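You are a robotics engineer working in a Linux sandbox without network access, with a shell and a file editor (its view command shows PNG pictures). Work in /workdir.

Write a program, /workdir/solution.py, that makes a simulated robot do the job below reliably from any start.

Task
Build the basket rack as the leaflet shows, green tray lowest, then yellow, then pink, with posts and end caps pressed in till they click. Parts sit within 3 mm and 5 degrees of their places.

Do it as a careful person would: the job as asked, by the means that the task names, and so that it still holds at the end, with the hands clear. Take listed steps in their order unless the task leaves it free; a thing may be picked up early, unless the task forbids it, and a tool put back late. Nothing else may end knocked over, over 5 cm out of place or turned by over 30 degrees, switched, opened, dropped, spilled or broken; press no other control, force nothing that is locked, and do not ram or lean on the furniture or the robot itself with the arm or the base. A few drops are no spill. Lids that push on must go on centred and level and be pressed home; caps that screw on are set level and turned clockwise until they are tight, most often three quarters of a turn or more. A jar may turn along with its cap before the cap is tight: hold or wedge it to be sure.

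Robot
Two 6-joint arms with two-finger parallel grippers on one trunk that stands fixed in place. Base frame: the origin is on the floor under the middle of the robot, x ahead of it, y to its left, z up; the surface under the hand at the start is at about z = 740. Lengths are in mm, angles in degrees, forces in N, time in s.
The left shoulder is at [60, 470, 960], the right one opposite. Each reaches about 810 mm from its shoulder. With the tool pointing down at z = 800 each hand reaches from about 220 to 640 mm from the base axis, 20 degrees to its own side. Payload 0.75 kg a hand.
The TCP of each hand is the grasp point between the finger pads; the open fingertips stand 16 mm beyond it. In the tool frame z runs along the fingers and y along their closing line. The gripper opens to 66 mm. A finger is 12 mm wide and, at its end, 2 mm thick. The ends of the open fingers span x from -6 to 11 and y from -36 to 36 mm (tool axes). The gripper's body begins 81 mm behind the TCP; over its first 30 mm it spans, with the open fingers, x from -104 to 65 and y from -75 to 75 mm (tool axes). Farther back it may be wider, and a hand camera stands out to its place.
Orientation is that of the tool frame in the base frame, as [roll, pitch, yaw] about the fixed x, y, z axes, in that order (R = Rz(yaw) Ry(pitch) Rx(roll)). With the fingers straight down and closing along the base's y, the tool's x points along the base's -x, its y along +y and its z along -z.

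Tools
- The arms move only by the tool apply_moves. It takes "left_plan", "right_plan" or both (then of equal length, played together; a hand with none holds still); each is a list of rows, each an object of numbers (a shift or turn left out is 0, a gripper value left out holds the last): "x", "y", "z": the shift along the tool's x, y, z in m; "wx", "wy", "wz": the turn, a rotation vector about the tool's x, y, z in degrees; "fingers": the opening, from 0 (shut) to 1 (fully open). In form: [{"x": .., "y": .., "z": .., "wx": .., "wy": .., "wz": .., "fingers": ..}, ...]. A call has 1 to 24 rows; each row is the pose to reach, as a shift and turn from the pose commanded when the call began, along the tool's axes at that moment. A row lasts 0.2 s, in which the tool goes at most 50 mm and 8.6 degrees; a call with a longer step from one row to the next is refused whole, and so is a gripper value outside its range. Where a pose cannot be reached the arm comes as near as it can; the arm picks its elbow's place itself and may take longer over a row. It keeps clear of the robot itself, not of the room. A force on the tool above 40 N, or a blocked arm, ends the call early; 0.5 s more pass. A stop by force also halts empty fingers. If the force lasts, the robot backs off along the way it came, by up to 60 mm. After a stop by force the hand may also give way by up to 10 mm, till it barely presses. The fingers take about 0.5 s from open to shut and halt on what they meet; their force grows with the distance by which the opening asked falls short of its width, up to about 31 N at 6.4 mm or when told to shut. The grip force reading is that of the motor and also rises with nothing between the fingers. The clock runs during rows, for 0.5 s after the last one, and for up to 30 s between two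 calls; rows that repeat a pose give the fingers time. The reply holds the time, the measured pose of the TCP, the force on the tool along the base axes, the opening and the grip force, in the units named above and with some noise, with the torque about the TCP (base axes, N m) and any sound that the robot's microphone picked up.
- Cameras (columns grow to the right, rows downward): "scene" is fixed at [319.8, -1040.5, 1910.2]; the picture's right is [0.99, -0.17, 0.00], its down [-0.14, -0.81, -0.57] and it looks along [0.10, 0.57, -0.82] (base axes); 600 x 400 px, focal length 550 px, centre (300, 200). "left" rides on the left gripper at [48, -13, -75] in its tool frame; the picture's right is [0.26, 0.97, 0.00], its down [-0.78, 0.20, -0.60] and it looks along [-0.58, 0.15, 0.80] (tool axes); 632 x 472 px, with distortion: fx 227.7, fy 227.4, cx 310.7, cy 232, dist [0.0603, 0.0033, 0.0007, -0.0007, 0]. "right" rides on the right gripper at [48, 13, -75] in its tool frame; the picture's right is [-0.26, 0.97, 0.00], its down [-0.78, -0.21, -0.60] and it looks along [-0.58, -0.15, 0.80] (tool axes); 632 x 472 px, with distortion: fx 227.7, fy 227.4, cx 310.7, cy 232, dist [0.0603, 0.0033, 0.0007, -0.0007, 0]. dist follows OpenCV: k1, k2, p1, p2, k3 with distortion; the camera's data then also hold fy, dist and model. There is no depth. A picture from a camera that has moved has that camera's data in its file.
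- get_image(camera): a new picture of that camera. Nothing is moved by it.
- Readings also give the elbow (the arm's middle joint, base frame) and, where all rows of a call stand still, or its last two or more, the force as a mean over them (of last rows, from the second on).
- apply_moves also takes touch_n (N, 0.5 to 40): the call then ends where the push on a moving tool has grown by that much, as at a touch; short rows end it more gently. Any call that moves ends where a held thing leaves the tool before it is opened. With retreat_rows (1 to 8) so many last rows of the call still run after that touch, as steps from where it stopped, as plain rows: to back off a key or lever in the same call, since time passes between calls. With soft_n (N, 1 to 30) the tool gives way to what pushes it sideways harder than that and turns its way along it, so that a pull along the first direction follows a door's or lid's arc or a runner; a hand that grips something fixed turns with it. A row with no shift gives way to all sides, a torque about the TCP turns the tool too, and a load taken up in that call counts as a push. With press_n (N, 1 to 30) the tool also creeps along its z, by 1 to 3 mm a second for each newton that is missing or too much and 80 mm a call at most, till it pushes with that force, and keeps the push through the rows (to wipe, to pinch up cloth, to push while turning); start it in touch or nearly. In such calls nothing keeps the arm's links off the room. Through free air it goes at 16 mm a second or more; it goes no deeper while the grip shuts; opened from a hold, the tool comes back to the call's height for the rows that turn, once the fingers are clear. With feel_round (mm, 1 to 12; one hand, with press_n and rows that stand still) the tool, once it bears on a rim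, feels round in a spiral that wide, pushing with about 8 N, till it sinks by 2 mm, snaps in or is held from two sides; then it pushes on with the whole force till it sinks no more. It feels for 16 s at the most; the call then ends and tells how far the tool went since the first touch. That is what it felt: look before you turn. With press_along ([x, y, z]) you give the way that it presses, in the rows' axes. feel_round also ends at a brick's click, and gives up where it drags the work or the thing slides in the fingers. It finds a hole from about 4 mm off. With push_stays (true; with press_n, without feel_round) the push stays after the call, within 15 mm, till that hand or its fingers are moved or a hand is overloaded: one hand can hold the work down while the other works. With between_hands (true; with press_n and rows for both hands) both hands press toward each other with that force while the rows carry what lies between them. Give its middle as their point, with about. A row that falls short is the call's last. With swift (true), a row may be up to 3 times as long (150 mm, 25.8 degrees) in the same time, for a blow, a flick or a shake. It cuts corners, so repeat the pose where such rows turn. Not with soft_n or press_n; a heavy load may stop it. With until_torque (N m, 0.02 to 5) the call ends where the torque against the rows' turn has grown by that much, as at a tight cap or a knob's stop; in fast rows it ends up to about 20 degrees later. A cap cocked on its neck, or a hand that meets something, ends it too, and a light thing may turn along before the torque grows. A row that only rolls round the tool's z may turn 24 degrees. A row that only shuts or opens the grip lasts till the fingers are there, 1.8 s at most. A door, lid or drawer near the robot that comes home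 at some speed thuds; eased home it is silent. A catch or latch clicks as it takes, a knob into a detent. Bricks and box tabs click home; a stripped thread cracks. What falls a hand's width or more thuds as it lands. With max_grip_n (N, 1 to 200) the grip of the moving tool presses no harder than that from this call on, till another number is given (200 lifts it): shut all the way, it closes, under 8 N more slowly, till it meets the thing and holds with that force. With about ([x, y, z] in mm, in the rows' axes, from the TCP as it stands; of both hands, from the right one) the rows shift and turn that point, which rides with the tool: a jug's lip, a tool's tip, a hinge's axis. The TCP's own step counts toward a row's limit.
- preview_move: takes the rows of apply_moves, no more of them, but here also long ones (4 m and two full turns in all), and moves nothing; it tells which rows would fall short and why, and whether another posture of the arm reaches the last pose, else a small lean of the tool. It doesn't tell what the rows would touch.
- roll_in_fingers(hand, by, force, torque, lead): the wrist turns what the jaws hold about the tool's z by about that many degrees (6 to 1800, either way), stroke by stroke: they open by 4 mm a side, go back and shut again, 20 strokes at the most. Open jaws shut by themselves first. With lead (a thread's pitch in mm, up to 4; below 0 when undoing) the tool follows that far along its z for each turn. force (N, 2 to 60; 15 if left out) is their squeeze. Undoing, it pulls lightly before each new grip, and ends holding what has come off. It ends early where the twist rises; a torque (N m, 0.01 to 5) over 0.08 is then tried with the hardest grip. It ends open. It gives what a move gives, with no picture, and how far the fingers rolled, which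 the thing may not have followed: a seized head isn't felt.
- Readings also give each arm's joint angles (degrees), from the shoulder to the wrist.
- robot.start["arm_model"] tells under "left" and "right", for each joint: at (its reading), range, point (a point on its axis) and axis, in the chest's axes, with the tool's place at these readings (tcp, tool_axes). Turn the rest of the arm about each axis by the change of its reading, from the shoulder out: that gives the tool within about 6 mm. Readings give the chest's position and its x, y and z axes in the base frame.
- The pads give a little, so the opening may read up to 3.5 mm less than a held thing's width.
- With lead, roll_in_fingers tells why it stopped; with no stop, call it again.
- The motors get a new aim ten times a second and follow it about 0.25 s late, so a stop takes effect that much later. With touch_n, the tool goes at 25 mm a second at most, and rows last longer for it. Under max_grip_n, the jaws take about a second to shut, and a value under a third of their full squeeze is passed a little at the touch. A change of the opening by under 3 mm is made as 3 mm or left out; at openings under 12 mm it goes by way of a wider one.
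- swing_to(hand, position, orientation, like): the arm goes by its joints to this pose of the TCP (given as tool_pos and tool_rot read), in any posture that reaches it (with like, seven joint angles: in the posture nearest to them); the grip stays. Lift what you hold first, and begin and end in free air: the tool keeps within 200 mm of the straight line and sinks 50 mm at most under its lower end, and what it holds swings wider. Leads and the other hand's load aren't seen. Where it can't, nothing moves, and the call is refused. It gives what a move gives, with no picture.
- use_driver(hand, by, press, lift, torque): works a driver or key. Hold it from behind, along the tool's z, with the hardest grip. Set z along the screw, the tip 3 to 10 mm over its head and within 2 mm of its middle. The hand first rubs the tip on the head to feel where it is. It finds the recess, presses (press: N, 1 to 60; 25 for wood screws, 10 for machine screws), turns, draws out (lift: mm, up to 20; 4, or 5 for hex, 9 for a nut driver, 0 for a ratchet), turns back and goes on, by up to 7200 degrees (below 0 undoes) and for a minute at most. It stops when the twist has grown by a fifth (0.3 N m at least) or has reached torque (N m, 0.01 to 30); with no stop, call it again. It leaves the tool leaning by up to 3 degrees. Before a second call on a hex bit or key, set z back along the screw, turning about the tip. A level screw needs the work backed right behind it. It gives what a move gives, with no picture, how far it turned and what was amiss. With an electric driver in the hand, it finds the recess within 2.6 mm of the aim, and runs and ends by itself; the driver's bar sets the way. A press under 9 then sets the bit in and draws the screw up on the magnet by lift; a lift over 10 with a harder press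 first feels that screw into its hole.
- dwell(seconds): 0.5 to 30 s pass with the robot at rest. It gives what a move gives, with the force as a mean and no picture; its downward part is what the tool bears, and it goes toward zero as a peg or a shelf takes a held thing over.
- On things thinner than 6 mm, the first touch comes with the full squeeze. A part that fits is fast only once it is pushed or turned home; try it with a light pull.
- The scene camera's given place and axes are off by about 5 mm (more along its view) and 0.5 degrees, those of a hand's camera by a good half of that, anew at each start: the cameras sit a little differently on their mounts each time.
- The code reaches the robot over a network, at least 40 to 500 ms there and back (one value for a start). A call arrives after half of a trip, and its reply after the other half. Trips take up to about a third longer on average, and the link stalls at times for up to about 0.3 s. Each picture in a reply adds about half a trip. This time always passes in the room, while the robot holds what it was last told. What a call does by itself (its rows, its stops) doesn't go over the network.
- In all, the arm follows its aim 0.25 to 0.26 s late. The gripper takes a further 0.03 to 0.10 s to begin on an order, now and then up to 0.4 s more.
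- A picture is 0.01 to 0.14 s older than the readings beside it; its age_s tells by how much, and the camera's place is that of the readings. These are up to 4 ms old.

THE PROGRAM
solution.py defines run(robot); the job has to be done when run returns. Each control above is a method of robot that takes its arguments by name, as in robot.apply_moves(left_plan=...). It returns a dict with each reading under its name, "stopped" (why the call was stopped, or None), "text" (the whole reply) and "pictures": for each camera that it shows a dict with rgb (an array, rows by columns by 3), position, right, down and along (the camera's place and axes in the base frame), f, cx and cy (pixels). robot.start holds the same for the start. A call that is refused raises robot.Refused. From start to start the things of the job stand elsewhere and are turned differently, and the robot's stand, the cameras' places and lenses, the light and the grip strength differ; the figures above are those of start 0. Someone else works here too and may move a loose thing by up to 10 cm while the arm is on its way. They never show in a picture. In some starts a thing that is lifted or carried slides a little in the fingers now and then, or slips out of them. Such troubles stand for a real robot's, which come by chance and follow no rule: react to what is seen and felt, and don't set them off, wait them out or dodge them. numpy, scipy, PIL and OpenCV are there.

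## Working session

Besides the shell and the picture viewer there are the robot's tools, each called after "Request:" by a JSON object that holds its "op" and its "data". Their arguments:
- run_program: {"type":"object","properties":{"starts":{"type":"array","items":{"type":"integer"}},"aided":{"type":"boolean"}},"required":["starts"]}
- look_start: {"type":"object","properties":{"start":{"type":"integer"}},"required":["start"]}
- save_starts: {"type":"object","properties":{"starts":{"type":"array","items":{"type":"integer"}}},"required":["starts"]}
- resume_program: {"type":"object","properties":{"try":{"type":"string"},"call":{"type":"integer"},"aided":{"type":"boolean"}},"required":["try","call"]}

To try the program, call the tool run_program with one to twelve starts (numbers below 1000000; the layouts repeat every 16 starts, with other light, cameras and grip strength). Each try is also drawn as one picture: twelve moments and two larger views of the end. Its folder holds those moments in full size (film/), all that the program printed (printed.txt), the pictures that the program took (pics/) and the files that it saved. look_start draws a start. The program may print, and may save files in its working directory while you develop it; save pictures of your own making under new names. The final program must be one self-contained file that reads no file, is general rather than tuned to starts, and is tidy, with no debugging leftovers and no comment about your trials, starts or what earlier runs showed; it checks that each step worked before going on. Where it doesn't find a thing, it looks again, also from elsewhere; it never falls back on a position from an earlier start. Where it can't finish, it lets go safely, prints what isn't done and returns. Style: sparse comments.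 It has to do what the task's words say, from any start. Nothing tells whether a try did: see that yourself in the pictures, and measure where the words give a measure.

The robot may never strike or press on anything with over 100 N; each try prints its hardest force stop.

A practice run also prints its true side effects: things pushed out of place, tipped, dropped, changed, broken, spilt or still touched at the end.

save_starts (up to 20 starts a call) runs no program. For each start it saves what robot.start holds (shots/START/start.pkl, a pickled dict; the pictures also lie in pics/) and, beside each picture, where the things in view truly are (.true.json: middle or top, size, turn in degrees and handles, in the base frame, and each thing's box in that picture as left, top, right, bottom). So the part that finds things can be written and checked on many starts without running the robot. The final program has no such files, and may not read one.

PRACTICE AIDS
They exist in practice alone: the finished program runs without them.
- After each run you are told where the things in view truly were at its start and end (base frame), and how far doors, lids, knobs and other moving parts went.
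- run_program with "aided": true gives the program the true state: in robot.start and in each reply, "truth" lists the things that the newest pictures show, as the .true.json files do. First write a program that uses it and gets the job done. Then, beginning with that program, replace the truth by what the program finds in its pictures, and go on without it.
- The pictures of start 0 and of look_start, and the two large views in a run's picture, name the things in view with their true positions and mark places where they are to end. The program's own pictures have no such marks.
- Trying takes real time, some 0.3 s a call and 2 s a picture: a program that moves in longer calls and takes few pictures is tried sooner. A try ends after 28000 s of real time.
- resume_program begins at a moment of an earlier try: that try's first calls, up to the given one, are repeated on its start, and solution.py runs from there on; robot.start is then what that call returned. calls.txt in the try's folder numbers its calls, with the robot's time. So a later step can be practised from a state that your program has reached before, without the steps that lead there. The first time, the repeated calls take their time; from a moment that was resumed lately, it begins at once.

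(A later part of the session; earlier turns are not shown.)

```bash
cd /workdir/dev; cat base.py kin.py vis.py core.py
```

```text
import numpy as np, cv2, pickle, time
from scipy.spatial.transform import Rotation as Rot

def rpy(a): return Rot.from_euler('xyz', a, degrees=True).as_matrix()
def to_rpy(R): return Rot.from_matrix(R).as_euler('xyz', degrees=True)
def rv(v): return Rot.from_rotvec(np.asarray(v,float), degrees=True).as_matrix()
def to_rv(R): return Rot.from_matrix(R).as_rotvec(degrees=True)
def unit(v): v=np.asarray(v,float); return v/np.linalg.norm(v)
DOWN=np.diag([-1.,1,-1])
def toolR(az, lean=0, roll=0):
    return rv([0,0,az])@rv([0,-lean,0])@DOWN@rv([0,0,roll])


SH={'left':np.array([60.,470,960]),'right':np.array([60.,-470,960])}
SG={'left':np.array([-1.,1,1,-1,1,-1]),'right':np.ones(6)}
L1,A1,L2,L3=np.hypot(300,60),np.degrees(np.arctan2(60,300)),300.,200.
LO=np.array([-175,-104,2,-175,-105,-175.]); HI=np.array([175,70,178,175,126,175.])
def Rz(a):
    c,s=np.cos(np.radians(a)),np.sin(np.radians(a)); return np.array([[c,-s,0],[s,c,0],[0,0,1]])
def Ry(a):
    c,s=np.cos(np.radians(a)),np.sin(np.radians(a)); return np.array([[c,0,s],[0,1,0],[-s,0,c]])
def joints(r,h):
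    q=np.array(r[h+'_joint angles'],float)[[0,1,3,4,5,6]]; return q*SG[h]
def fk(h,q):
    A=Rz(q[0]); e=SH[h]+A@Ry(q[1]+A1)[:,2]*L1; B=A@Ry(q[1]+q[2]); w=e+B[:,2]*L2
    R=B@Rz(q[3])@Ry(q[4])@Rz(q[5]); return w+R[:,2]*L3,R
def ik(h,p,R,near=None):
    w=np.asarray(p,float)-R[:,2]*L3-SH[h]; d=np.linalg.norm(w)
    if d>L1+L2-1e-6: return None
    a=np.degrees(np.arctan2(w[1],w[0])); th=np.degrees(np.arctan2(np.hypot(w[0],w[1]),w[2]))
    al=np.degrees(np.arccos((L1**2+d*d-L2**2)/(2*L1*d))); be=np.degrees(np.arccos((L2**2+d*d-L1**2)/(2*L2*d)))
    s=th-al-A1; e=th+be-s
    M=(Rz(a)@Ry(s+e)).T@R
    p5=np.degrees(np.arccos(np.clip(M[2,2],-1,1))); r4=np.degrees(np.arctan2(M[1,2],M[0,2])); r6=np.degrees(np.arctan2(M[2,1],-M[2,0]))
    wrap=lambda x:(x+180)%360-180
    S=[np.array([a,s,e,r4,p5,r6]),np.array([a,s,e,wrap(r4+180),-p5,wrap(r6+180)])]
    if near is None: return S[0]
    return min(S,key=lambda q:np.abs(q-near).sum())
def like(h,q):
    q=q*SG[h]; return [float(x) for x in [q[0],q[1],0,q[2],q[3],q[4],q[5]]]
CAMP={'left':np.array([48.,-13,-75]),'right':np.array([48.,13,-75])}
def cam_of(p): return np.array(p['position'],float),np.column_stack([p['right'],p['down'],p['along']])
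def jac(h,q):
    A=Rz(q[0]); e=SH[h]+A@Ry(q[1]+A1)[:,2]*L1; B=A@Ry(q[1]+q[2]); w=e+B[:,2]*L2; C=B@Rz(q[3]); R=C@Ry(q[4])@Rz(q[5]); p=w+R[:,2]*L3
    ax=np.array([[0,0,1.],A[:,1],A[:,1],B[:,2],C[:,1],R[:,2]]); o=np.array([SH[h],SH[h],e,w,w,w])
    return np.vstack([np.cross(ax,p-o).T/1000,ax.T])

class View:
    def __init__(s,pic):
        s.rgb=np.asarray(pic['rgb']); s.h,s.w=s.rgb.shape[:2]
        s.K=np.array([[pic['f'],0,pic['cx']],[0,pic.get('fy',pic['f']),pic['cy']],[0,0,1.]])
        s.dist=np.array(pic.get('dist',np.zeros(5)),float)
        s.p,R=cam_of(pic); u,_,v=np.linalg.svd(R); s.R=u@v
    def rays(s,px):
        n=cv2.undistortPointsIter(np.asarray(px,float).reshape(-1,1,2)+OFF,s.K,s.dist,None,None,(3,30,1e-9)).reshape(-1,2)
        return np.column_stack([n,np.ones(len(n))])
    def pix(s,c):
        c=np.asarray(c,float); z=np.maximum(c[...,2],1e-3); x=np.clip(c[...,0]/z,-3,3); y=np.clip(c[...,1]/z,-3,3); r=x*x+y*y
        k1,k2,p1,p2,k3=s.dist; g=1+r*(k1+r*(k2+r*k3))
        return np.stack([s.K[0,0]*(x*g+2*p1*x*y+p2*(r+2*x*x))+s.K[0,2]-OFF, s.K[1,1]*(y*g+p1*(r+2*y*y)+2*p2*x*y)+s.K[1,2]-OFF],-1)
    def proj(s,P): return s.pix((np.asarray(P,float)-s.p)@s.R)
    def onplane(s,px,z):
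        d=s.rays(px)@s.R.T; return s.p+d*((z-s.p[2])/d[:,2])[:,None]
OFF=0.5
def rect(v,x0,x1,y0,y1,z,k=4,pose=None):
    X,Y=np.meshgrid(np.arange(x0,x1,1/k),np.arange(y1,y0,-1/k)); P=np.stack([X,Y,0*X+z],-1)
    u=(v.proj(P) if pose is None else v.pix(P@pose[1].T+pose[0])).astype(np.float32)
    return cv2.remap(v.rgb,u[...,0],u[...,1],cv2.INTER_CUBIC)

MOUNT={'right':(np.array([48.,13,-74]),rv([-25.68,-33.37,100.8])),'left':(np.array([48.2,-12.8,-74.6]),rv([-31.16,-23.98,72.47]))}
PRIOR=np.array([1.5,.7,.7,3,3,2, 2.5,2.5,2.5, .3,.3,.3, 6,6,3, .3,.3, 1.5,1, .1,.1])
STIFF=np.array([210,210,220,60,70,40.]); UP=np.array([0,0,1.]); TABLE=740.; REACH=596
class Fault(Exception): pass
def grav(q):
    s,c=np.sin(np.radians([q[1]+A1,q[1]+q[2],q[3],q[4]])),np.cos(np.radians([q[1]+A1,q[1]+q[2],q[3],q[4]]))
    t=.63*(s[1]*c[3]+c[1]*c[2]*s[3]); e=3.76*s[1]+t
    return np.array([0,6.47*s[0]+e,e,-.63*s[1]*s[2]*s[3],.63*(s[1]*c[2]*c[3]+c[1]*s[3]),0])
def fkx(h,q,x):
    g=grav(q); q=q+x[:6]; q[1:3]+=x[19:21]*(g[1:3]-[8,3.5])
    A=rv([x[15],x[16],0])@Rz(q[0]); e=SH[h]+x[12:15]+A@Ry(q[1]+A1)[:,2]*(L1+x[17]); B=A@Ry(q[1]+q[2]); w=e+B[:,2]*(L2+x[18])
    R=B@Rz(q[3])@Ry(q[4])@Rz(q[5]); return w+R[:,2]*L3,R
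def within(q,m=3): return bool((q>LO+m).all() and (q<HI-m).all())
def strain(q):
    """Cost of a posture that is near the end of the reach, a straight wrist or a joint's end."""
    span=np.sqrt(L1**2+L2**2+2*L1*L2*np.cos(np.radians(q[2]-A1))); up=lambda x,a,b:min(1,max(0,(x-a)/(b-a)))
    return 3*up(span,555,596)**2+3*up(q[4],38,11)**2+up(abs(q[3]),80,170)+up(abs(q[5]),120,170)+up(q[2],120,155)
class Arm:
    def __init__(s,bot,h):
        s.b=bot; s.h=h; s.x=np.zeros(len(PRIOR)); s.wood=None; s.qc=s.q-s.sag(s.q)[0]
    @property
    def q(s): return joints(s.b.last,s.h)
    @property
    def force(s): return np.array(s.b.last[s.h+'_force'])
    @property
    def width(s): return s.b.last[s.h+'_gripper_width']
    def read(s): return np.array(s.b.last[s.h+'_tool_pos'],float),rpy(s.b.last[s.h+'_tool_rot'])
    def correct(s,p,R,q,x=None):
        p0,R0=fk(s.h,q); p1,R1=fkx(s.h,q,s.x if x is None else x); return p+p1-p0,R1@R0.T@R
    def pose(s): return s.correct(*s.read(),s.q)
    def eye(s,x=None):
        x=s.x if x is None else x; CP,CR=MOUNT[s.h]; return CP+x[6:9],rv(x[9:12])@CR
    def place(s,v,x=None):
        CP,CR=MOUNT[s.h]; Rt=v.R0@CR.T; p,R=s.correct(v.p0-Rt@CP,Rt,v.q,x); pc,Rc=s.eye(x)
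        v.tool=p,R; v.p,v.R=p+R@pc,R@Rc
    def look(s):
        v=View(s.b.call('get_image',camera=s.h)['pictures'][s.h]); v.p0,v.R0,v.q,v.hand,v.width=v.p,v.R,s.q,s.h,s.width
        s.place(v); s.b.views.append(v)
        if s.wood is not None: v.kinds=kinds(v,s.wood)
        return v
    def sag(s,q):
        g=grav(q); return g*[0,.16,.135,.8,.6,0],np.array([.24,.087*abs(g[1])+.02,.4,.17,.12,.24])
    def solve(s,p,R):
        """Joint readings for a true pose, to about 2 mm, or None where the arm works badly."""
        p=p-s.x[12:15]; w=p-R[:,2]*L3-SH[s.h]
        if not 200**2<w@w<REACH**2: return None
        q=ik(s.h,p,R)-s.x[:6]
        if within(q,6) and q[2]<155 and min(q[4],q[4]+s.x[4])>11 and q[4]<(100 if abs(q[5])>110 else 118): return q
    def trace(s,poses,step=15):
        """Joint readings along straight lines through the poses."""
        Q=[s.solve(*poses[0])]
        for (p0,R0),(p1,R1) in zip(poses,poses[1:]):
            w=to_rv(R0.T@R1); n=int(max(np.linalg.norm(p1-p0)/step,np.linalg.norm(w)*3/step))+1
            for i in range(1,n+1):
                q=s.solve(p0+(p1-p0)*i/n,R0@rv(w*i/n))
                if q is None or Q[-1] is None or np.abs(q-Q[-1]).max()>25: return None
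                Q.append(q)
        return Q
    def exact(s,p,R,q,n=4):
        for _ in range(n):
            p1,R1=fkx(s.h,q,s.x); e=np.r_[np.degrees((p-p1)/1000),.2*to_rv(R@R1.T)]; A=jac(s.h,q)*np.array([1,1,1,.2,.2,.2])[:,None]
            q=q+np.linalg.solve(A.T@A+1e-5*np.eye(6),A.T@e)
        return q
    def send(s,qs,fingers=None,**kw):
        h=s.h; fine=[]; q0=s.qc
        for q in qs:
            step=np.abs([jac(h,q0+(q-q0)*t)@(q-q0) for t in (0,.25,.5,.75,1)]).reshape(5,2,3)
            n=int(max(np.abs(q-q0).max()/10,*np.linalg.norm(step,axis=2).max(0)/[2.3,7.5]))+1
            fine+=[q0+(q-q0)*(i+1)/n for i in range(n)]; q0=q
        if not all(within(q,0) for q in fine): raise Fault('a joint would pass its end')
        for k in range(0,len(fine),24):
            p0,R0=fk(h,s.qc); rows=[]
            for q in fine[k:k+24]:
                p,R=fk(h,q); row=dict(zip(('x','y','z','wx','wy','wz'),map(float,np.r_[R0.T@(p-p0)/1000,to_rv(R0.T@R)])))
                if fingers is not None: row['fingers']=float(fingers)
                rows.append(row)
            r=s.b.call('apply_moves',**{h+'_plan':rows},**kw); s.qc=q
            if r['stopped'] or 'out of reach' in r['text']:
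                s.resync(); raise Fault(r['stopped'] or 'out of reach')
        return r
    def resync(s):
        s.qc=s.q
        try: s.swing(s.q)
        except s.b.r.Refused: pass
    def swing(s,q):
        qc=q-s.sag(q)[0]; p,R=fk(s.h,qc)
        r=s.b.call('swing_to',hand=s.h,position=p.tolist(),orientation=to_rpy(R).tolist(),like=like(s.h,qc)); s.qc=qc
        if r['stopped']: s.qc=s.q; raise Fault(r['stopped'])
    def line(s,p,R=None,step=15,hold=1,fingers=None,**kw):
        p0,R0=s.pose(); R=R0 if R is None else R; p=np.asarray(p,float); w=to_rv(R0.T@R)
        n=int(max(1,np.ceil(np.linalg.norm(p-p0)/step),np.ceil(np.linalg.norm(w)/min(5,step/3))))
        q=s.q; f0=fkx(s.h,q,s.x); dp=f0[0]-p0; dR=f0[1]@R0.T; lag=q-s.qc; qs=[]
        for i in range(1,n+1):
            ref=q; goal=p0+(p-p0)*i/n+dp; q=s.exact(goal,dR@R0@rv(w*i/n),q)
            if np.linalg.norm(fkx(s.h,q,s.x)[0]-goal)>1 or np.abs(q-ref).max()>40: raise Fault('the way is out of reach')
            c,wd=s.sag(q); d=q-ref; lag=lag+c-s.sag(ref)[0]
            edge=np.where(d>0,np.minimum(lag,c-wd*.85),np.maximum(lag,c+wd*.85))
            lag=lag+np.clip(np.abs(d)/.12,0,1)*(edge-lag); qs.append(q-lag)
        return s.send(qs+[qs[-1]]*hold,fingers,**kw)
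    def servo(s,p,R,tol=.8,n=5,step=15):
        for i in range(n):
            s.line(p,R,step); p1,R1=s.pose(); e=p1-p
            if np.linalg.norm(e)<tol and np.linalg.norm(to_rv(R1@R.T))<tol: break
        return e
    def grip(s,mm,n=3): return s.send([s.qc]*n,min(1,mm/66))
class Bot:
    def __init__(s,robot):
        s.r=robot; s.last=robot.start; s.log=[]; s.views=[]; s.snaps=0
        s.arm={h:Arm(s,h) for h in ('left','right')}
    def call(s,name,**kw):
        r=getattr(s.r,name)(**kw)
        if 'left_tool_pos' in r:
            s.last=r
            for l in r['text'].split('\n'):
                if not l.startswith(('left','right','chest','time_s','stops so')): print('  TEXT',r['time_s'],l[:150])
                if l.startswith('heard'): s.snaps+=l.count('snap')
        if 'truth' in r: s.truth=r['truth']
        s.log.append((name,kw,{k:v for k,v in r.items() if k!='pictures'})); return r
    def scene(s):
        v=View(s.call('get_image',camera='scene')['pictures']['scene']); v.hand=None; s.views.append(v); return v
    def save(s):
        D=[{k:(cv2.imencode('.png',x)[1] if k=='rgb' else x) for k,x in v.__dict__.items() if k not in ('hue','tint','kinds','open')} for v in s.views]
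        pickle.dump((s.log,D,{h:a.x for h,a in s.arm.items()}),open('log.pkl','wb'))
    def calibrate(s,obs,trays):
        """obs: (view, tray number, camera place and axes in that tray's frame)."""
        n=len(PRIOR); arms=list(s.arm.values()); x=np.r_[arms[0].x,arms[1].x,np.ravel(trays)]; w=np.ones(len(obs))
        def misfit(x):
            for v in {id(o[0]):o[0] for o in obs}.values():
                i=arms.index(s.arm[v.hand]); arms[i].place(v,x[i*n:i*n+n])
            E=[]
            for v,k,pc,Rc in obs:
                t=x[2*n+3*k:][:3]; T=Rz(t[2]); E.append(np.r_[v.p-T@pc-[t[0],t[1],TABLE],4*to_rv(v.R@(T@Rc).T)])
            return np.array(E)
        P=np.diag(np.r_[.3/PRIOR,.3/PRIOR,np.full(3*len(trays),1e-3)]); x0=np.r_[np.zeros(2*n),np.ravel(trays)]
        for scale in (40,10,3,1.2):
            E=misfit(x); J=np.stack([(misfit(x+.01*e)-E)/.01 for e in np.eye(len(x))],-1); dx=0*x
            for _ in range(6):
                w=1/(1+(np.linalg.norm(E+J@dx,axis=1)/scale)**2)
                A=np.vstack([(J*w[:,None,None]).reshape(-1,len(x)),P]); dx=-np.linalg.lstsq(A,np.r_[(E*w[:,None]).ravel(),P@(x-x0)],rcond=None)[0]
            x=x+dx
        arms[0].x,arms[1].x=x[:n],x[n:2*n]
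        return x[2*n:].reshape(-1,3),np.linalg.norm(misfit(x),axis=1)
```

```bash
cd /workdir/dev; cat grid.py rev.py find.py
```

```text
from scipy.spatial import cKDTree
from scipy.optimize import least_squares
from scipy import ndimage as ndi
PITCH=np.array([13.9,13.23]); GRID_Z=9.0
CHAN={'green':np.array([-.4,1,0]),'yellow':np.array([.8,.2,-.2]),'pink':np.array([.7,-1,1.3])}
def cell_kind(i,j):
    a,b=np.abs(i),np.abs(j+.5)
    k=np.where((a<=8)&(b<5)&~((a==0)&(b<1))&(a+b<12),2,0)
    return np.where((k==2)&(a+b>11),1,k)
def cell_xyz(ij): return np.column_stack([ij[:,0]*PITCH[0],(ij[:,1]+.5)*PITCH[1],np.full(len(ij),GRID_Z)])
def grid_blobs(v,colour,p,R,k=2.0,half=(170,120)):
    U,V=np.meshgrid(np.arange(-half[0],half[0],1/k),np.arange(-half[1],half[1],1/k))
    c=(np.stack([U,V,0*U+GRID_Z],-1)@R.T+p-v.p)@v.R
    px=v.pix(c).astype(np.float32)
    ch=v.rgb.astype(np.float32)@CHAN[colour].astype(np.float32)
    a=cv2.remap(ch,px[...,0],px[...,1],cv2.INTER_CUBIC,borderValue=0); a[c[...,2]<10]=0
    a=cv2.GaussianBlur(a,(0,0),.5*k)
    n=int(11*k)|1
    top=cv2.morphologyEx(a,cv2.MORPH_CLOSE,np.ones((n,n),np.uint8))
    d=(top-a)/np.maximum(top,25)
    peak=cv2.dilate(d,np.ones((n,n),np.uint8))
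    m=(d>.5*peak)&(peak>.2)&(top>25)
    cnt,lab,st,cen=cv2.connectedComponentsWithStats(m.astype(np.uint8),connectivity=4)
    w=np.clip(d/np.maximum(peak,.01)-.35,0,.4); lab2=cv2.dilate(lab.astype(np.float32),np.ones((3,3),np.uint8)).astype(int)
    W=np.bincount(lab2.ravel(),w.ravel(),cnt)+1e-9
    u=np.bincount(lab2.ravel(),(w*U).ravel(),cnt)/W; vv=np.bincount(lab2.ravel(),(w*V).ravel(),cnt)/W
    ar=st[:,4]/k/k; ok=(ar>14)&(ar<90)&(st[:,2]<12.5*k)&(st[:,3]<12.5*k)&(st[:,4]>.5*st[:,2]*st[:,3]); ok[0]=False
    uv=np.column_stack([u,vv])[ok]
    rays=(np.column_stack([uv,np.full(len(uv),GRID_Z)])@R.T+p-v.p)@v.R
    return uv,rays/rays[:,2:],ar[ok],(a,top,d,m)
def lattice(uv):
    tree=cKDTree(uv); pr=tree.query_pairs(18,output_type='ndarray'); d=uv[pr[:,1]]-uv[pr[:,0]]
    d=d[np.hypot(*d.T)>10]
    if len(d)<12: return None
    ang=np.angle(np.exp(4j*np.arctan2(d[:,1],d[:,0])).sum())/4; L=np.median(np.hypot(*d.T))
    B=np.array([[np.cos(ang),np.sin(ang)],[-np.sin(ang),np.cos(ang)]])*L
    best={}; seen=set()
    for s in range(len(uv)):
        if s in seen: continue
        cells={(0,0):s}; used={s}; todo=[((0,0),B)]
        while todo:
            c,b=todo.pop(0)
            for ax,sg in ((0,1),(0,-1),(1,1),(1,-1)):
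                nc=(c[0]+sg*(ax==0),c[1]+sg*(ax==1))
                if nc in cells: continue
                e,t=tree.query(uv[cells[c]]+sg*b[ax])
                if e<2.6 and t not in used:
                    nb=b.copy(); nb[ax]=.6*b[ax]+.4*sg*(uv[t]-uv[cells[c]]); cells[nc]=t; used.add(t); todo.append((nc,nb))
        seen|=used
        if len(cells)>len(best): best=cells
    if len(best)<12: return None
    return np.array(list(best.keys())),np.array(list(best.values()))
def fit_pose(v,X,rays,p,R,it=8):
    Rc,pc=v.R.T@R,v.R.T@(p-v.p)
    for n in range(it):
        Y=X@Rc.T; c=Y+pc; z=c[:,2:]; e=(rays[:,:2]-c[:,:2]/z)
        Jp=np.zeros((len(X),2,3)); Jp[:,0,0]=Jp[:,1,1]=1/z[:,0]; Jp[:,:,2]=-c[:,:2]/z**2
        J=np.concatenate([Jp,np.cross(Y[:,None,:],Jp)],2)
        r=np.hypot(*e.T)*z[:,0]; w=z[:,0]/np.sqrt(1+(r/max(.3,2*np.median(r)))**4)
        Jw=(J*w[:,None,None]).reshape(-1,6); x=np.linalg.lstsq(Jw,(e*w[:,None]).ravel(),rcond=None)[0]
        pc=pc+x[:3]; Rc=Rot.from_rotvec(x[3:]).as_matrix()@Rc
    return v.R@pc+v.p,v.R@Rc,r
HULL=np.array([[[-141,-89,17],[141,89,27]],[[-128,-79,6],[128,79,27]],[[88,-89,-1],[141,89,45]],[[-141,-89,-1],[-88,89,45]]],float)
FLANGE=np.array([[u,s*84,26] for s in (-1,1) for u in range(-80,81,8)]+[[s*135,w,44] for s in (-1,1) for w in range(-64,65,8)],float)
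def outline_misses(v,colour,p,R,shifts):
    own=v.kinds[...,KINDS.index(colour)]>128; bare=(v.kinds[...,KINDS.index('wood')]>128)&(unhidden(v)>0)
    px=np.argwhere(own[2::4,2::4])[:,::-1]*4+2
    if len(px)==0: return np.zeros(len(shifts))
    d=v.rays(px)@v.R.T@R; d[np.abs(d)<1e-9]=1e-9; out=[]
    o=R.T@(v.p-p); far=(26-o[2])/d[:,2]; area=np.clip(far,0,400)**2*16/v.K[0,0]**2; close=(np.abs(o+d*far[:,None])[:,:2]<[215,160]).all(1)
    for s in shifts:
        o=R.T@(v.p-p)+s; t=(HULL[:,:,None]-o)/d
        hit=(t.max(1).min(2)>np.maximum(t.min(1).max(2),0)).any(0)
        c=(FLANGE-o)@R.T@v.R; u=np.round(v.pix(c)).astype(int); u=u[(c[:,2]>15)&(u>=0).all(1)&(u<[v.w,v.h]).all(1)]
        out.append(area[~hit&close].sum()/60+.5*(bare&~own)[u[:,1],u[:,0]].sum())
    return np.array(out)
def find_grid(v,colour,p,R,sure=40,pivot=(0,0,0)):
    c0=p+R@pivot
    uv,rays,ar,_=grid_blobs(v,colour,p,R)
    lat=lattice(uv) if len(uv)>=12 else None
    if lat is None: return None
    ij,idx=lat; ij=ij+np.round(np.mean(uv[idx]/PITCH-[0,.5]-ij,0)).astype(int)
    p,R,r=fit_pose(v,cell_xyz(ij),rays[idx],p,R)
    uv,rays,ar,(a,top,d,m)=grid_blobs(v,colour,p,R)
    ij=np.round(uv/PITCH-[0,.5]).astype(int); ok=np.hypot(*(uv-cell_xyz(ij)[:,:2]).T)<1.5
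    ij,rays,ar=ij[ok],rays[ok],ar[ok]
    if len(ij)<12: return None
    I,J=[g.ravel() for g in np.meshgrid(np.arange(-11,12),np.arange(-8,8))]
    c=np.round((cell_xyz(np.column_stack([I,J]))[:,:2]+[170,120])*2).astype(int)
    solid=(d[c[:,1],c[:,0]]<.1)&(a[c[:,1],c[:,0]]>.55*np.median(top[m]))
    D=np.array([(i,j) for i in range(-5,6) for j in range(-5,6)]); S=np.column_stack([D*PITCH,0*D[:,0]])
    cost=np.array([3.*(cell_kind(*(ij+e).T)==0).sum()+(cell_kind(I[solid]+e[0],J[solid]+e[1])==2).sum()*.5 for e in D])
    cost+=((p+(pivot-S)@R.T-c0)**2).sum(1)/sure**2
    few=np.argsort(cost)[:12]
    cost=cost[few]+outline_misses(v,colour,p,R,S[few])
    best=few[cost.argmin()]; ij=ij+D[best]; p=p-R@S[best]
    ok=(cell_kind(*ij.T)==2)
    if ok.sum()<12: return None
    p,R,r=fit_pose(v,cell_xyz(ij[ok]),rays[ok],p,R)
    return dict(p=p,R=R,n=int(ok.sum()),res=float(np.median(r)),margin=float(np.diff(np.sort(cost)[:2])[0]),ij=ij[ok],rays=rays[ok],r=r)

POST=([(7.25,0),(7.25,10.45),(85.1,10.45),(85.1,0)],[(0,0),(0,7),(1.7,8.2),(7.25,8.2),(7.25,0)])
CAP=([(7.25,0),(7.25,11),(15,11),(18,9.5),(20.2,6),(21,0)],POST[1])
def basis(a):
    e=unit(np.cross(a,[0,0,1.] if abs(a[2])<.9 else [1.,0,0])); return e,np.cross(a,e)
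def contour(profile,o,a,eye,step=1.5):
    d=eye-o; zc=d@a; e1=d-zc*a; rho=max(np.linalg.norm(e1),1e-6); e1=e1/rho; e2=np.cross(a,e1)
    P=np.array(profile,float); D=np.diff(P,axis=0); nr,nz=D[:,0],-D[:,1]
    phi=np.arccos(np.clip((nr*P[:-1,1]+nz*(P[:-1,0]-zc))/(np.maximum(nr,1e-9)*rho),-1,1))
    S=[]
    for k in range(len(D)):
        if 0<phi[k]<np.pi:
            n=int(np.ceil(np.hypot(*D[k])/step)); t=(np.arange(n)+.5)/n
            S+=[(*(P[k]+u*D[k]),phi[k],*D[k],0) for u in t]
        if k+1<len(D):
            w=phi[k+1]-phi[k]; n=int(np.ceil(abs(w)*P[k+1,1]/step*1.5))
            S+=[(*P[k+1],phi[k]+w*(i+.5)/n,0,0,1) for i in range(n)]
    S=np.array(S); S=np.vstack([S,S*[1,1,-1,1,1,1]]); c,s=np.cos(S[:,2:3]),np.sin(S[:,2:3]); r=c*e1+s*e2
    X=o+S[:,:1]*a+S[:,1:2]*r; T=S[:,3:4]*a+S[:,4:5]*r+S[:,5:6]*(c*e2-s*e1)
    m=np.cross(X-eye,T); m/=np.linalg.norm(m,axis=1)[:,None]
    return X,m*np.sign(((X-X.mean(0))*m).sum(1))[:,None]
def outline(shape,o,a,eye,step=1.5):
    C=[contour(p,o,a,eye,step) for p in shape]
    if len(C)==1: return C[0]
    keep=[((C[i][0]-eye)@C[1-i][1].T).max(1)>.25 for i in (0,1)]
    return np.vstack([c[0][k] for c,k in zip(C,keep)]),np.vstack([c[1][k] for c,k in zip(C,keep)])
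TINT=np.array([[.58,.58,.58],[1.4,-1.4,0],[.8,.8,-1.6]],np.float32)
def strips(v,u,n,reach):
    if not hasattr(v,'tint'): v.tint=cv2.GaussianBlur(v.rgb.astype(np.float32),(0,0),.5)@TINT.T
    t=np.arange(-reach-1,reach+1.01,.5); side=n[:,::-1]*[1,-1]; S=0
    for k in (-1,0,1):
        g=((u+k*side)[:,None]+t[:,None]*n[:,None]).astype(np.float32)
        S=S+cv2.remap(v.tint,g[...,0],g[...,1],cv2.INTER_CUBIC,borderMode=cv2.BORDER_REPLICATE)/3
    return t[1:-1],np.linalg.norm(S[:,2:]-S[:,:-2],axis=2),S
def edges(v,pc,Rc,X,m,reach):
    u=v.pix((X-pc)@Rc); n=v.pix((X+.1*m-pc)@Rc)-u; k=np.linalg.norm(n,axis=1)*10; n/=k[:,None]/10
    t,g,S=strips(v,u,n,reach); mid=g[:,1:-1]
    sc=np.where((mid>=g[:,:-2])&(mid>g[:,2:]),np.minimum(mid,40)**.7,0)*np.exp(-.5*(t[1:-1]/(.8*reach))**2)
    j=sc.argmax(1)+1; i=np.arange(len(j)); l,c,r=g[i,j-1],g[i,j],g[i,j+1]
    d=t[j]+.25*np.clip((l-r)/np.minimum(l-2*c+r,-1e-6),-1,1)
    ok=(sc.max(1)>0)&(u>3).all(1)&(u<[v.w-4,v.h-4]).all(1)&(((X-pc)@Rc[:,2])>15)
    return d,np.where(ok,np.clip((c-3)/12,0,1),0),k,u,n
def fit_round(shape,o,a,cams,sig=(3,3,3),tilt=5,pivot=0,reach=(8,5,3,2,2),keep=None,bias=.1,show=None):
    c0=o+pivot*a; a0=a; B=np.array(basis(a0)); x=np.zeros(6); W=np.zeros((6,6))
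    W[:3,:3]=np.diag(1/np.array(sig,float)**2) if np.ndim(sig)==1 else np.linalg.inv(sig)
    W[3:5,3:5]=np.eye(2)/np.radians(tilt)**2 if np.ndim(tilt)==0 else B@np.linalg.inv(tilt)@B.T; W[5,5]=1/bias**2
    for R in reach:
        c=c0+x[:3]; a=Rot.from_rotvec(x[3:5]@B).apply(a0); J=[]; E=[]; G=[]; T=[]
        for v,pc,Rc in cams:
            X,m=outline(shape,c-pivot*a,a,pc)
            d,w,k,u,n=edges(v,pc,Rc,X,m,R)
            if keep is not None: s=keep(v,u,X); X,m,d,w,k,u,n=[t[s] for t in (X,m,d,w,k,u,n)]
            J.append(np.column_stack([np.column_stack([m,np.cross(X-c,m)@B.T])*k[:,None],np.ones(len(k))])); E.append(d-x[5]); G.append(w); T.append(abs(m@a)>.35)
            if show is not None and R==reach[-1]: show[id(v)]=(u,n,d,w)
        J,E,G=np.vstack(J),np.concatenate(E),np.concatenate(G); dx=np.zeros(6)
        for s in np.geomspace(R/2,max(.35,R/8),5):
            r=E-J@dx; w=G/(1+(r/s)**2)**2; H=J.T@(J*w[:,None])+W
            dx=np.linalg.solve(H,J.T@(w*E)-W@x)
        x+=dx
    a=Rot.from_rotvec(x[3:5]@B).apply(a0); r=E-J@dx; hit=G*(np.abs(r)<.8); T=np.concatenate(T)
    return dict(o=c0+x[:3]-pivot*a,a=a,bias=x[5],good=hit.sum()/(len(r)+1),ends=hit[T].sum()/(T.sum()+1),n=len(r))

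FINGER=np.array([[x,y,z] for z,x0,x1,t in ((18.5,-3,9,3),(0,-8,12,11),(-20,-16,19,19),(-40,-23,24,24),(-55,-29,28,27),(-68,-29,28,27)) for x in (x0,x1) for y in (-1,t)],float)
MAPX,MAPY=np.meshgrid(np.arange(200,1000,2.),np.arange(-880,560,2.),indexing='ij')
def ramp(x,a,b): return np.clip((x-a)/(b-a),0,1)
def unhidden(v):
    if not hasattr(v,'open'):
        m=np.ones((v.h,v.w),np.uint8); p,R=v.tool
        for s in (1,-1):
            u=v.proj(((FINGER+[0,v.width/2,0])*[1,s,1])@R.T+p).clip(-3000,3000)
            cv2.fillConvexPoly(m,cv2.convexHull(u.astype(np.int32)),0)
        v.open=m
    return v.open
def tones(rgb):
    L=np.log(rgb.astype(np.float32)+4); return np.stack([L[...,0]-L[...,1],L[...,1]-L[...,2],L[...,1]],-1)
def wood_tone(views):
    T=np.vstack([tones(v.rgb[::4,::4])[unhidden(v)[::4,::4]>0] for v in views]); t=np.array([.24,.36,4.8])
    for r in (.16,.1,.06): t=np.median(T[(np.hypot(*(T[:,:2]-t[:2]).T)<r)&(T[:,2]>4.2)],0)
    return t.astype(np.float32)
KINDS=('green','yellow','pink','white','pale','tan','wood')
def kinds(v,wood):
    a,b,l=np.moveaxis(tones(cv2.GaussianBlur(v.rgb,(0,0),.7))-wood,-1,0); lit=ramp(l,-1.1,-.8); gold=b-.7*a; mild=ramp(a,-.42,-.34)*lit
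    pale=ramp(a,-.07,-.13)*ramp(b,.04,-.03)*mild
    K=[ramp(a,-.35,-.48)*lit,ramp(a,-.02,-.08)*ramp(gold,.16,.22)*mild,ramp(a,-.08,0)*ramp(b,-.15,-.25)*lit,
       pale*ramp(b,-.04,-.12)*ramp(l,-.05,.25),pale,ramp(gold,.02,.08)*ramp(gold,.28,.2)*ramp(a,-.22,-.17)*ramp(l,-.1,.15),ramp(a,-.13,-.07)*ramp(abs(b),.18,.12)*lit]
    return (np.stack(K,-1)*255).astype(np.uint8)
def top_map(views,z,names,X=MAPX,Y=MAPY):
    S=0; W=0; P=np.stack([X,Y,0*X+z],-1).astype(np.float32); ch=[KINDS.index(n) for n in names]
    for v in views:
        d=P-v.p.astype(np.float32); c=d@v.R.astype(np.float32); u=v.pix(c).astype(np.float32); r=np.linalg.norm(d,axis=2)
        w=cv2.remap(unhidden(v),u[...,0],u[...,1],cv2.INTER_NEAREST)*(c[...,2]>30)*ramp(-d[...,2]/r,.4,.8)*(200/r)**2
        S=S+cv2.remap(np.ascontiguousarray(v.kinds[...,ch]),u[...,0],u[...,1],cv2.INTER_LINEAR).reshape(*X.shape,-1)*w[...,None]/255; W=W+w
    return np.moveaxis(S/(W[...,None]+.02),-1,0).astype(np.float32),W

def box(a,b,du=0): return lambda u,v:(abs(u-du)<=a)&(abs(v)<=b)
def disc(r): return lambda u,v:np.hypot(u,v)<=r
def match(M,inner,outer,size,angles=(0,),against=1,step=2):
    """How well a shape fits at each cell of a map, and at which turn."""
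    X,Y=np.meshgrid(*[np.arange(-(size//step),size//step+1)*step]*2,indexing='ij'); S=[]
    for t in np.radians(angles):
        u,v=X*np.cos(t)+Y*np.sin(t),Y*np.cos(t)-X*np.sin(t); i=inner(u,v); o=outer(u,v)&~i
        S.append(cv2.filter2D(M,-1,(i/i.sum()-against*o/o.sum()).astype(np.float32),borderType=cv2.BORDER_CONSTANT))
    return np.max(S,0),np.asarray(angles)[np.argmax(S,0)]
def peak(S,A,X,Y):
    k=np.unravel_index(S.argmax(),S.shape); return S[k],np.array([X[k],Y[k],A[k]],float)
def local(t,X,Y):
    c,s=np.cos(np.radians(t[2])),np.sin(np.radians(t[2])); return (X-t[0])*c+(Y-t[1])*s,(Y-t[1])*c-(X-t[0])*s
def rough_tray(views,colour,z=TABLE):
    X,Y=MAPX[::2,::2],MAPY[::2,::2]; M=top_map(views,z+18,[colour],X,Y)[0][0]
    return peak(*match(M,box(138,86),box(156,104),190,np.arange(0,180,4),.7,4),X,Y)
def furniture(views):
    """The table's near, right and left edges, the leaflet's foot and the two holders."""
    (wood,white),W=top_map(views,TABLE+2,['wood','white']); x,y=MAPX[:,0],MAPY[0]
    step=lambda f:np.convolve(f,np.r_[np.ones(10),-np.ones(10)],'same')[10:-10]
    near=x[10:][step(wood[x<450][:,abs(y+150)<400].mean(1)).argmax()]; s=step(wood[(x>near+10)&(x<near+150)].mean(0)); y=y[10:-10]
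    edges=near,y[y<-500][s[y<-500].argmax()],y[y>200][s[y>200].argmin()]
    white=white*(MAPX>near+200)
    score,leaflet=peak(*match(white[::2,::2],box(6,210,6),box(14,222,-2),226,np.arange(-40,41,2),1,4),MAPX[::2,::2],MAPY[::2,::2])
    tan=top_map(views,TABLE+24,['tan'])[0][0]*(MAPX>near)*(MAPY>edges[1])*(MAPY<edges[2]); holders=[]
    bar=lambda u,v:box(100,17)(u,v)&(np.hypot(u%55-27.5,v)>12)
    S,A=match(tan,bar,box(110,27),116,np.arange(80,101,1))
    for _ in range(2):
        s,t=peak(S,A,MAPX,MAPY); holders.append(t); S[box(215,60)(*local(t,MAPX,MAPY))]=0
    return edges,leaflet if score>.4 else None,holders
def seen_in(views,c,n=5):
    out=[]
    for v in views:
        d=(c-v.p)@v.R; u=np.round(v.pix(d)).astype(int)
        if d[2]>30 and (u>12).all() and (u<[v.w-12,v.h-12]).all() and unhidden(v)[u[1],u[0]]: out.append((np.linalg.norm(d)**2/(v.p[2]-c[2]+1e-6),len(out),v))
    return [v for d,_,v in sorted(out) if d>0][:n]
def in_sight(floor=0):
    def keep(v,u,X):
        u=np.round(u).astype(int).clip(0,[v.w-1,v.h-1]); return (unhidden(v)[u[:,1],u[:,0]]>0)&(X[:,2]>floor)&((u>3)&(u<[v.w-4,v.h-4])).all(1)
    return keep
class Part:
    def __init__(s,kind,o,a,good=1):
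        s.kind,s.o,s.a,s.good=kind,np.array(o,float),unit(a),good; s.shape,s.long=(POST,85.1) if kind=='post' else (CAP,21.)
    @property
    def c(s): return s.o+s.a*s.long/2
    def __repr__(s): return f'{s.kind}{s.c.round().astype(int)}{s.a.round(2).tolist()}:{s.good:.2f}'
    def refit(s,views,sig=(3,3,1),tilt=3,reach=(6,4,3,2)):
        V=seen_in(views,s.c+s.a*s.long*.3*(s.a[2]>.7))
        if not V: return Part(s.kind,s.o,s.a,0)
        floor=s.o[2]+28 if s.kind=='post' and s.a[2]>.7 else 0
        f=fit_round(s.shape,s.o,s.a,[(v,v.p,v.R) for v in V],sig,tilt,s.long/2,reach,in_sight(floor))
        return Part(s.kind,f['o'],f['a'],f['good'])
    def turned(s): return Part(s.kind,s.o+s.a*s.long,-s.a,s.good)
    def covers(s,X,Y,r):
        t=np.clip((X-s.c[0])*s.a[0]+(Y-s.c[1])*s.a[1],-s.long/2+6,s.long/2-6); return np.hypot(X-s.c[0]-t*s.a[0],Y-s.c[1]-t*s.a[1])<r
def find_parts(views,free,X=MAPX,Y=MAPY,z=TABLE):
    parts=[]
    pale=top_map(views,z+87,['pale'],X,Y)[0][0]; low=top_map(views,z+60,['pale'],X,Y)[0][0]
    S,A=match(pale,disc(9),lambda u,v:(np.hypot(u,v)>13)&disc(19)(u,v),20,against=.7); S*=free*ramp(cv2.blur(low,(5,5)),.15,.4)
    while S.max()>.55:
        s,t=peak(S,A,X,Y); S[np.hypot(X-t[0],Y-t[1])<18]=0; p=Part('post',[t[0],t[1],z+3],UP).refit(views,(3,3,2),1); p.s=s
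        if s+p.good>1.25 and p.good>.45: parts.append(p)
    white=top_map(views,z+11,['white'],X,Y)[0][0]
    S,A=match(white,box(41,8),lambda u,v:box(50,17)(u,v)&~box(44,12)(u,v),54,np.arange(0,180,5),.6); S*=free
    while S.max()>.5:
        s,t=peak(S,A,X,Y); a=Rz(t[2])[:,0]; S[np.hypot(X-t[0],Y-t[1])<12]=0
        body=box(41,8)(*local(t,X,Y))
        if white[body].mean()<.7: continue
        p=Part('post',np.r_[t[:2],z+10.5]-42.5*a,a).refit(views,(3,3,1.5),3)
        two=[q.refit(views,(3,3,1.5),3,(4,3,2)) for q in (p,p.turned())]; p=max(two,key=lambda q:q.good); p.s=s; p.m=abs(two[0].good-two[1].good)
        if p.good>.3: parts.append(p); white[p.covers(X,Y,13)]=0; S[p.covers(X,Y,17)]=0
    S,A=match(white,disc(9),lambda u,v:(np.hypot(u,v)>14)&disc(20)(u,v),20); S*=free
    while S.max()>.5:
        s,t=peak(S,A,X,Y); S[np.hypot(X-t[0],Y-t[1])<18]=0; p=Part('cap',[t[0],t[1],z],UP).refit(views,(3,3,1),2); p.s=s
        if s+p.good>1.1: parts.append(p)
    return parts
```

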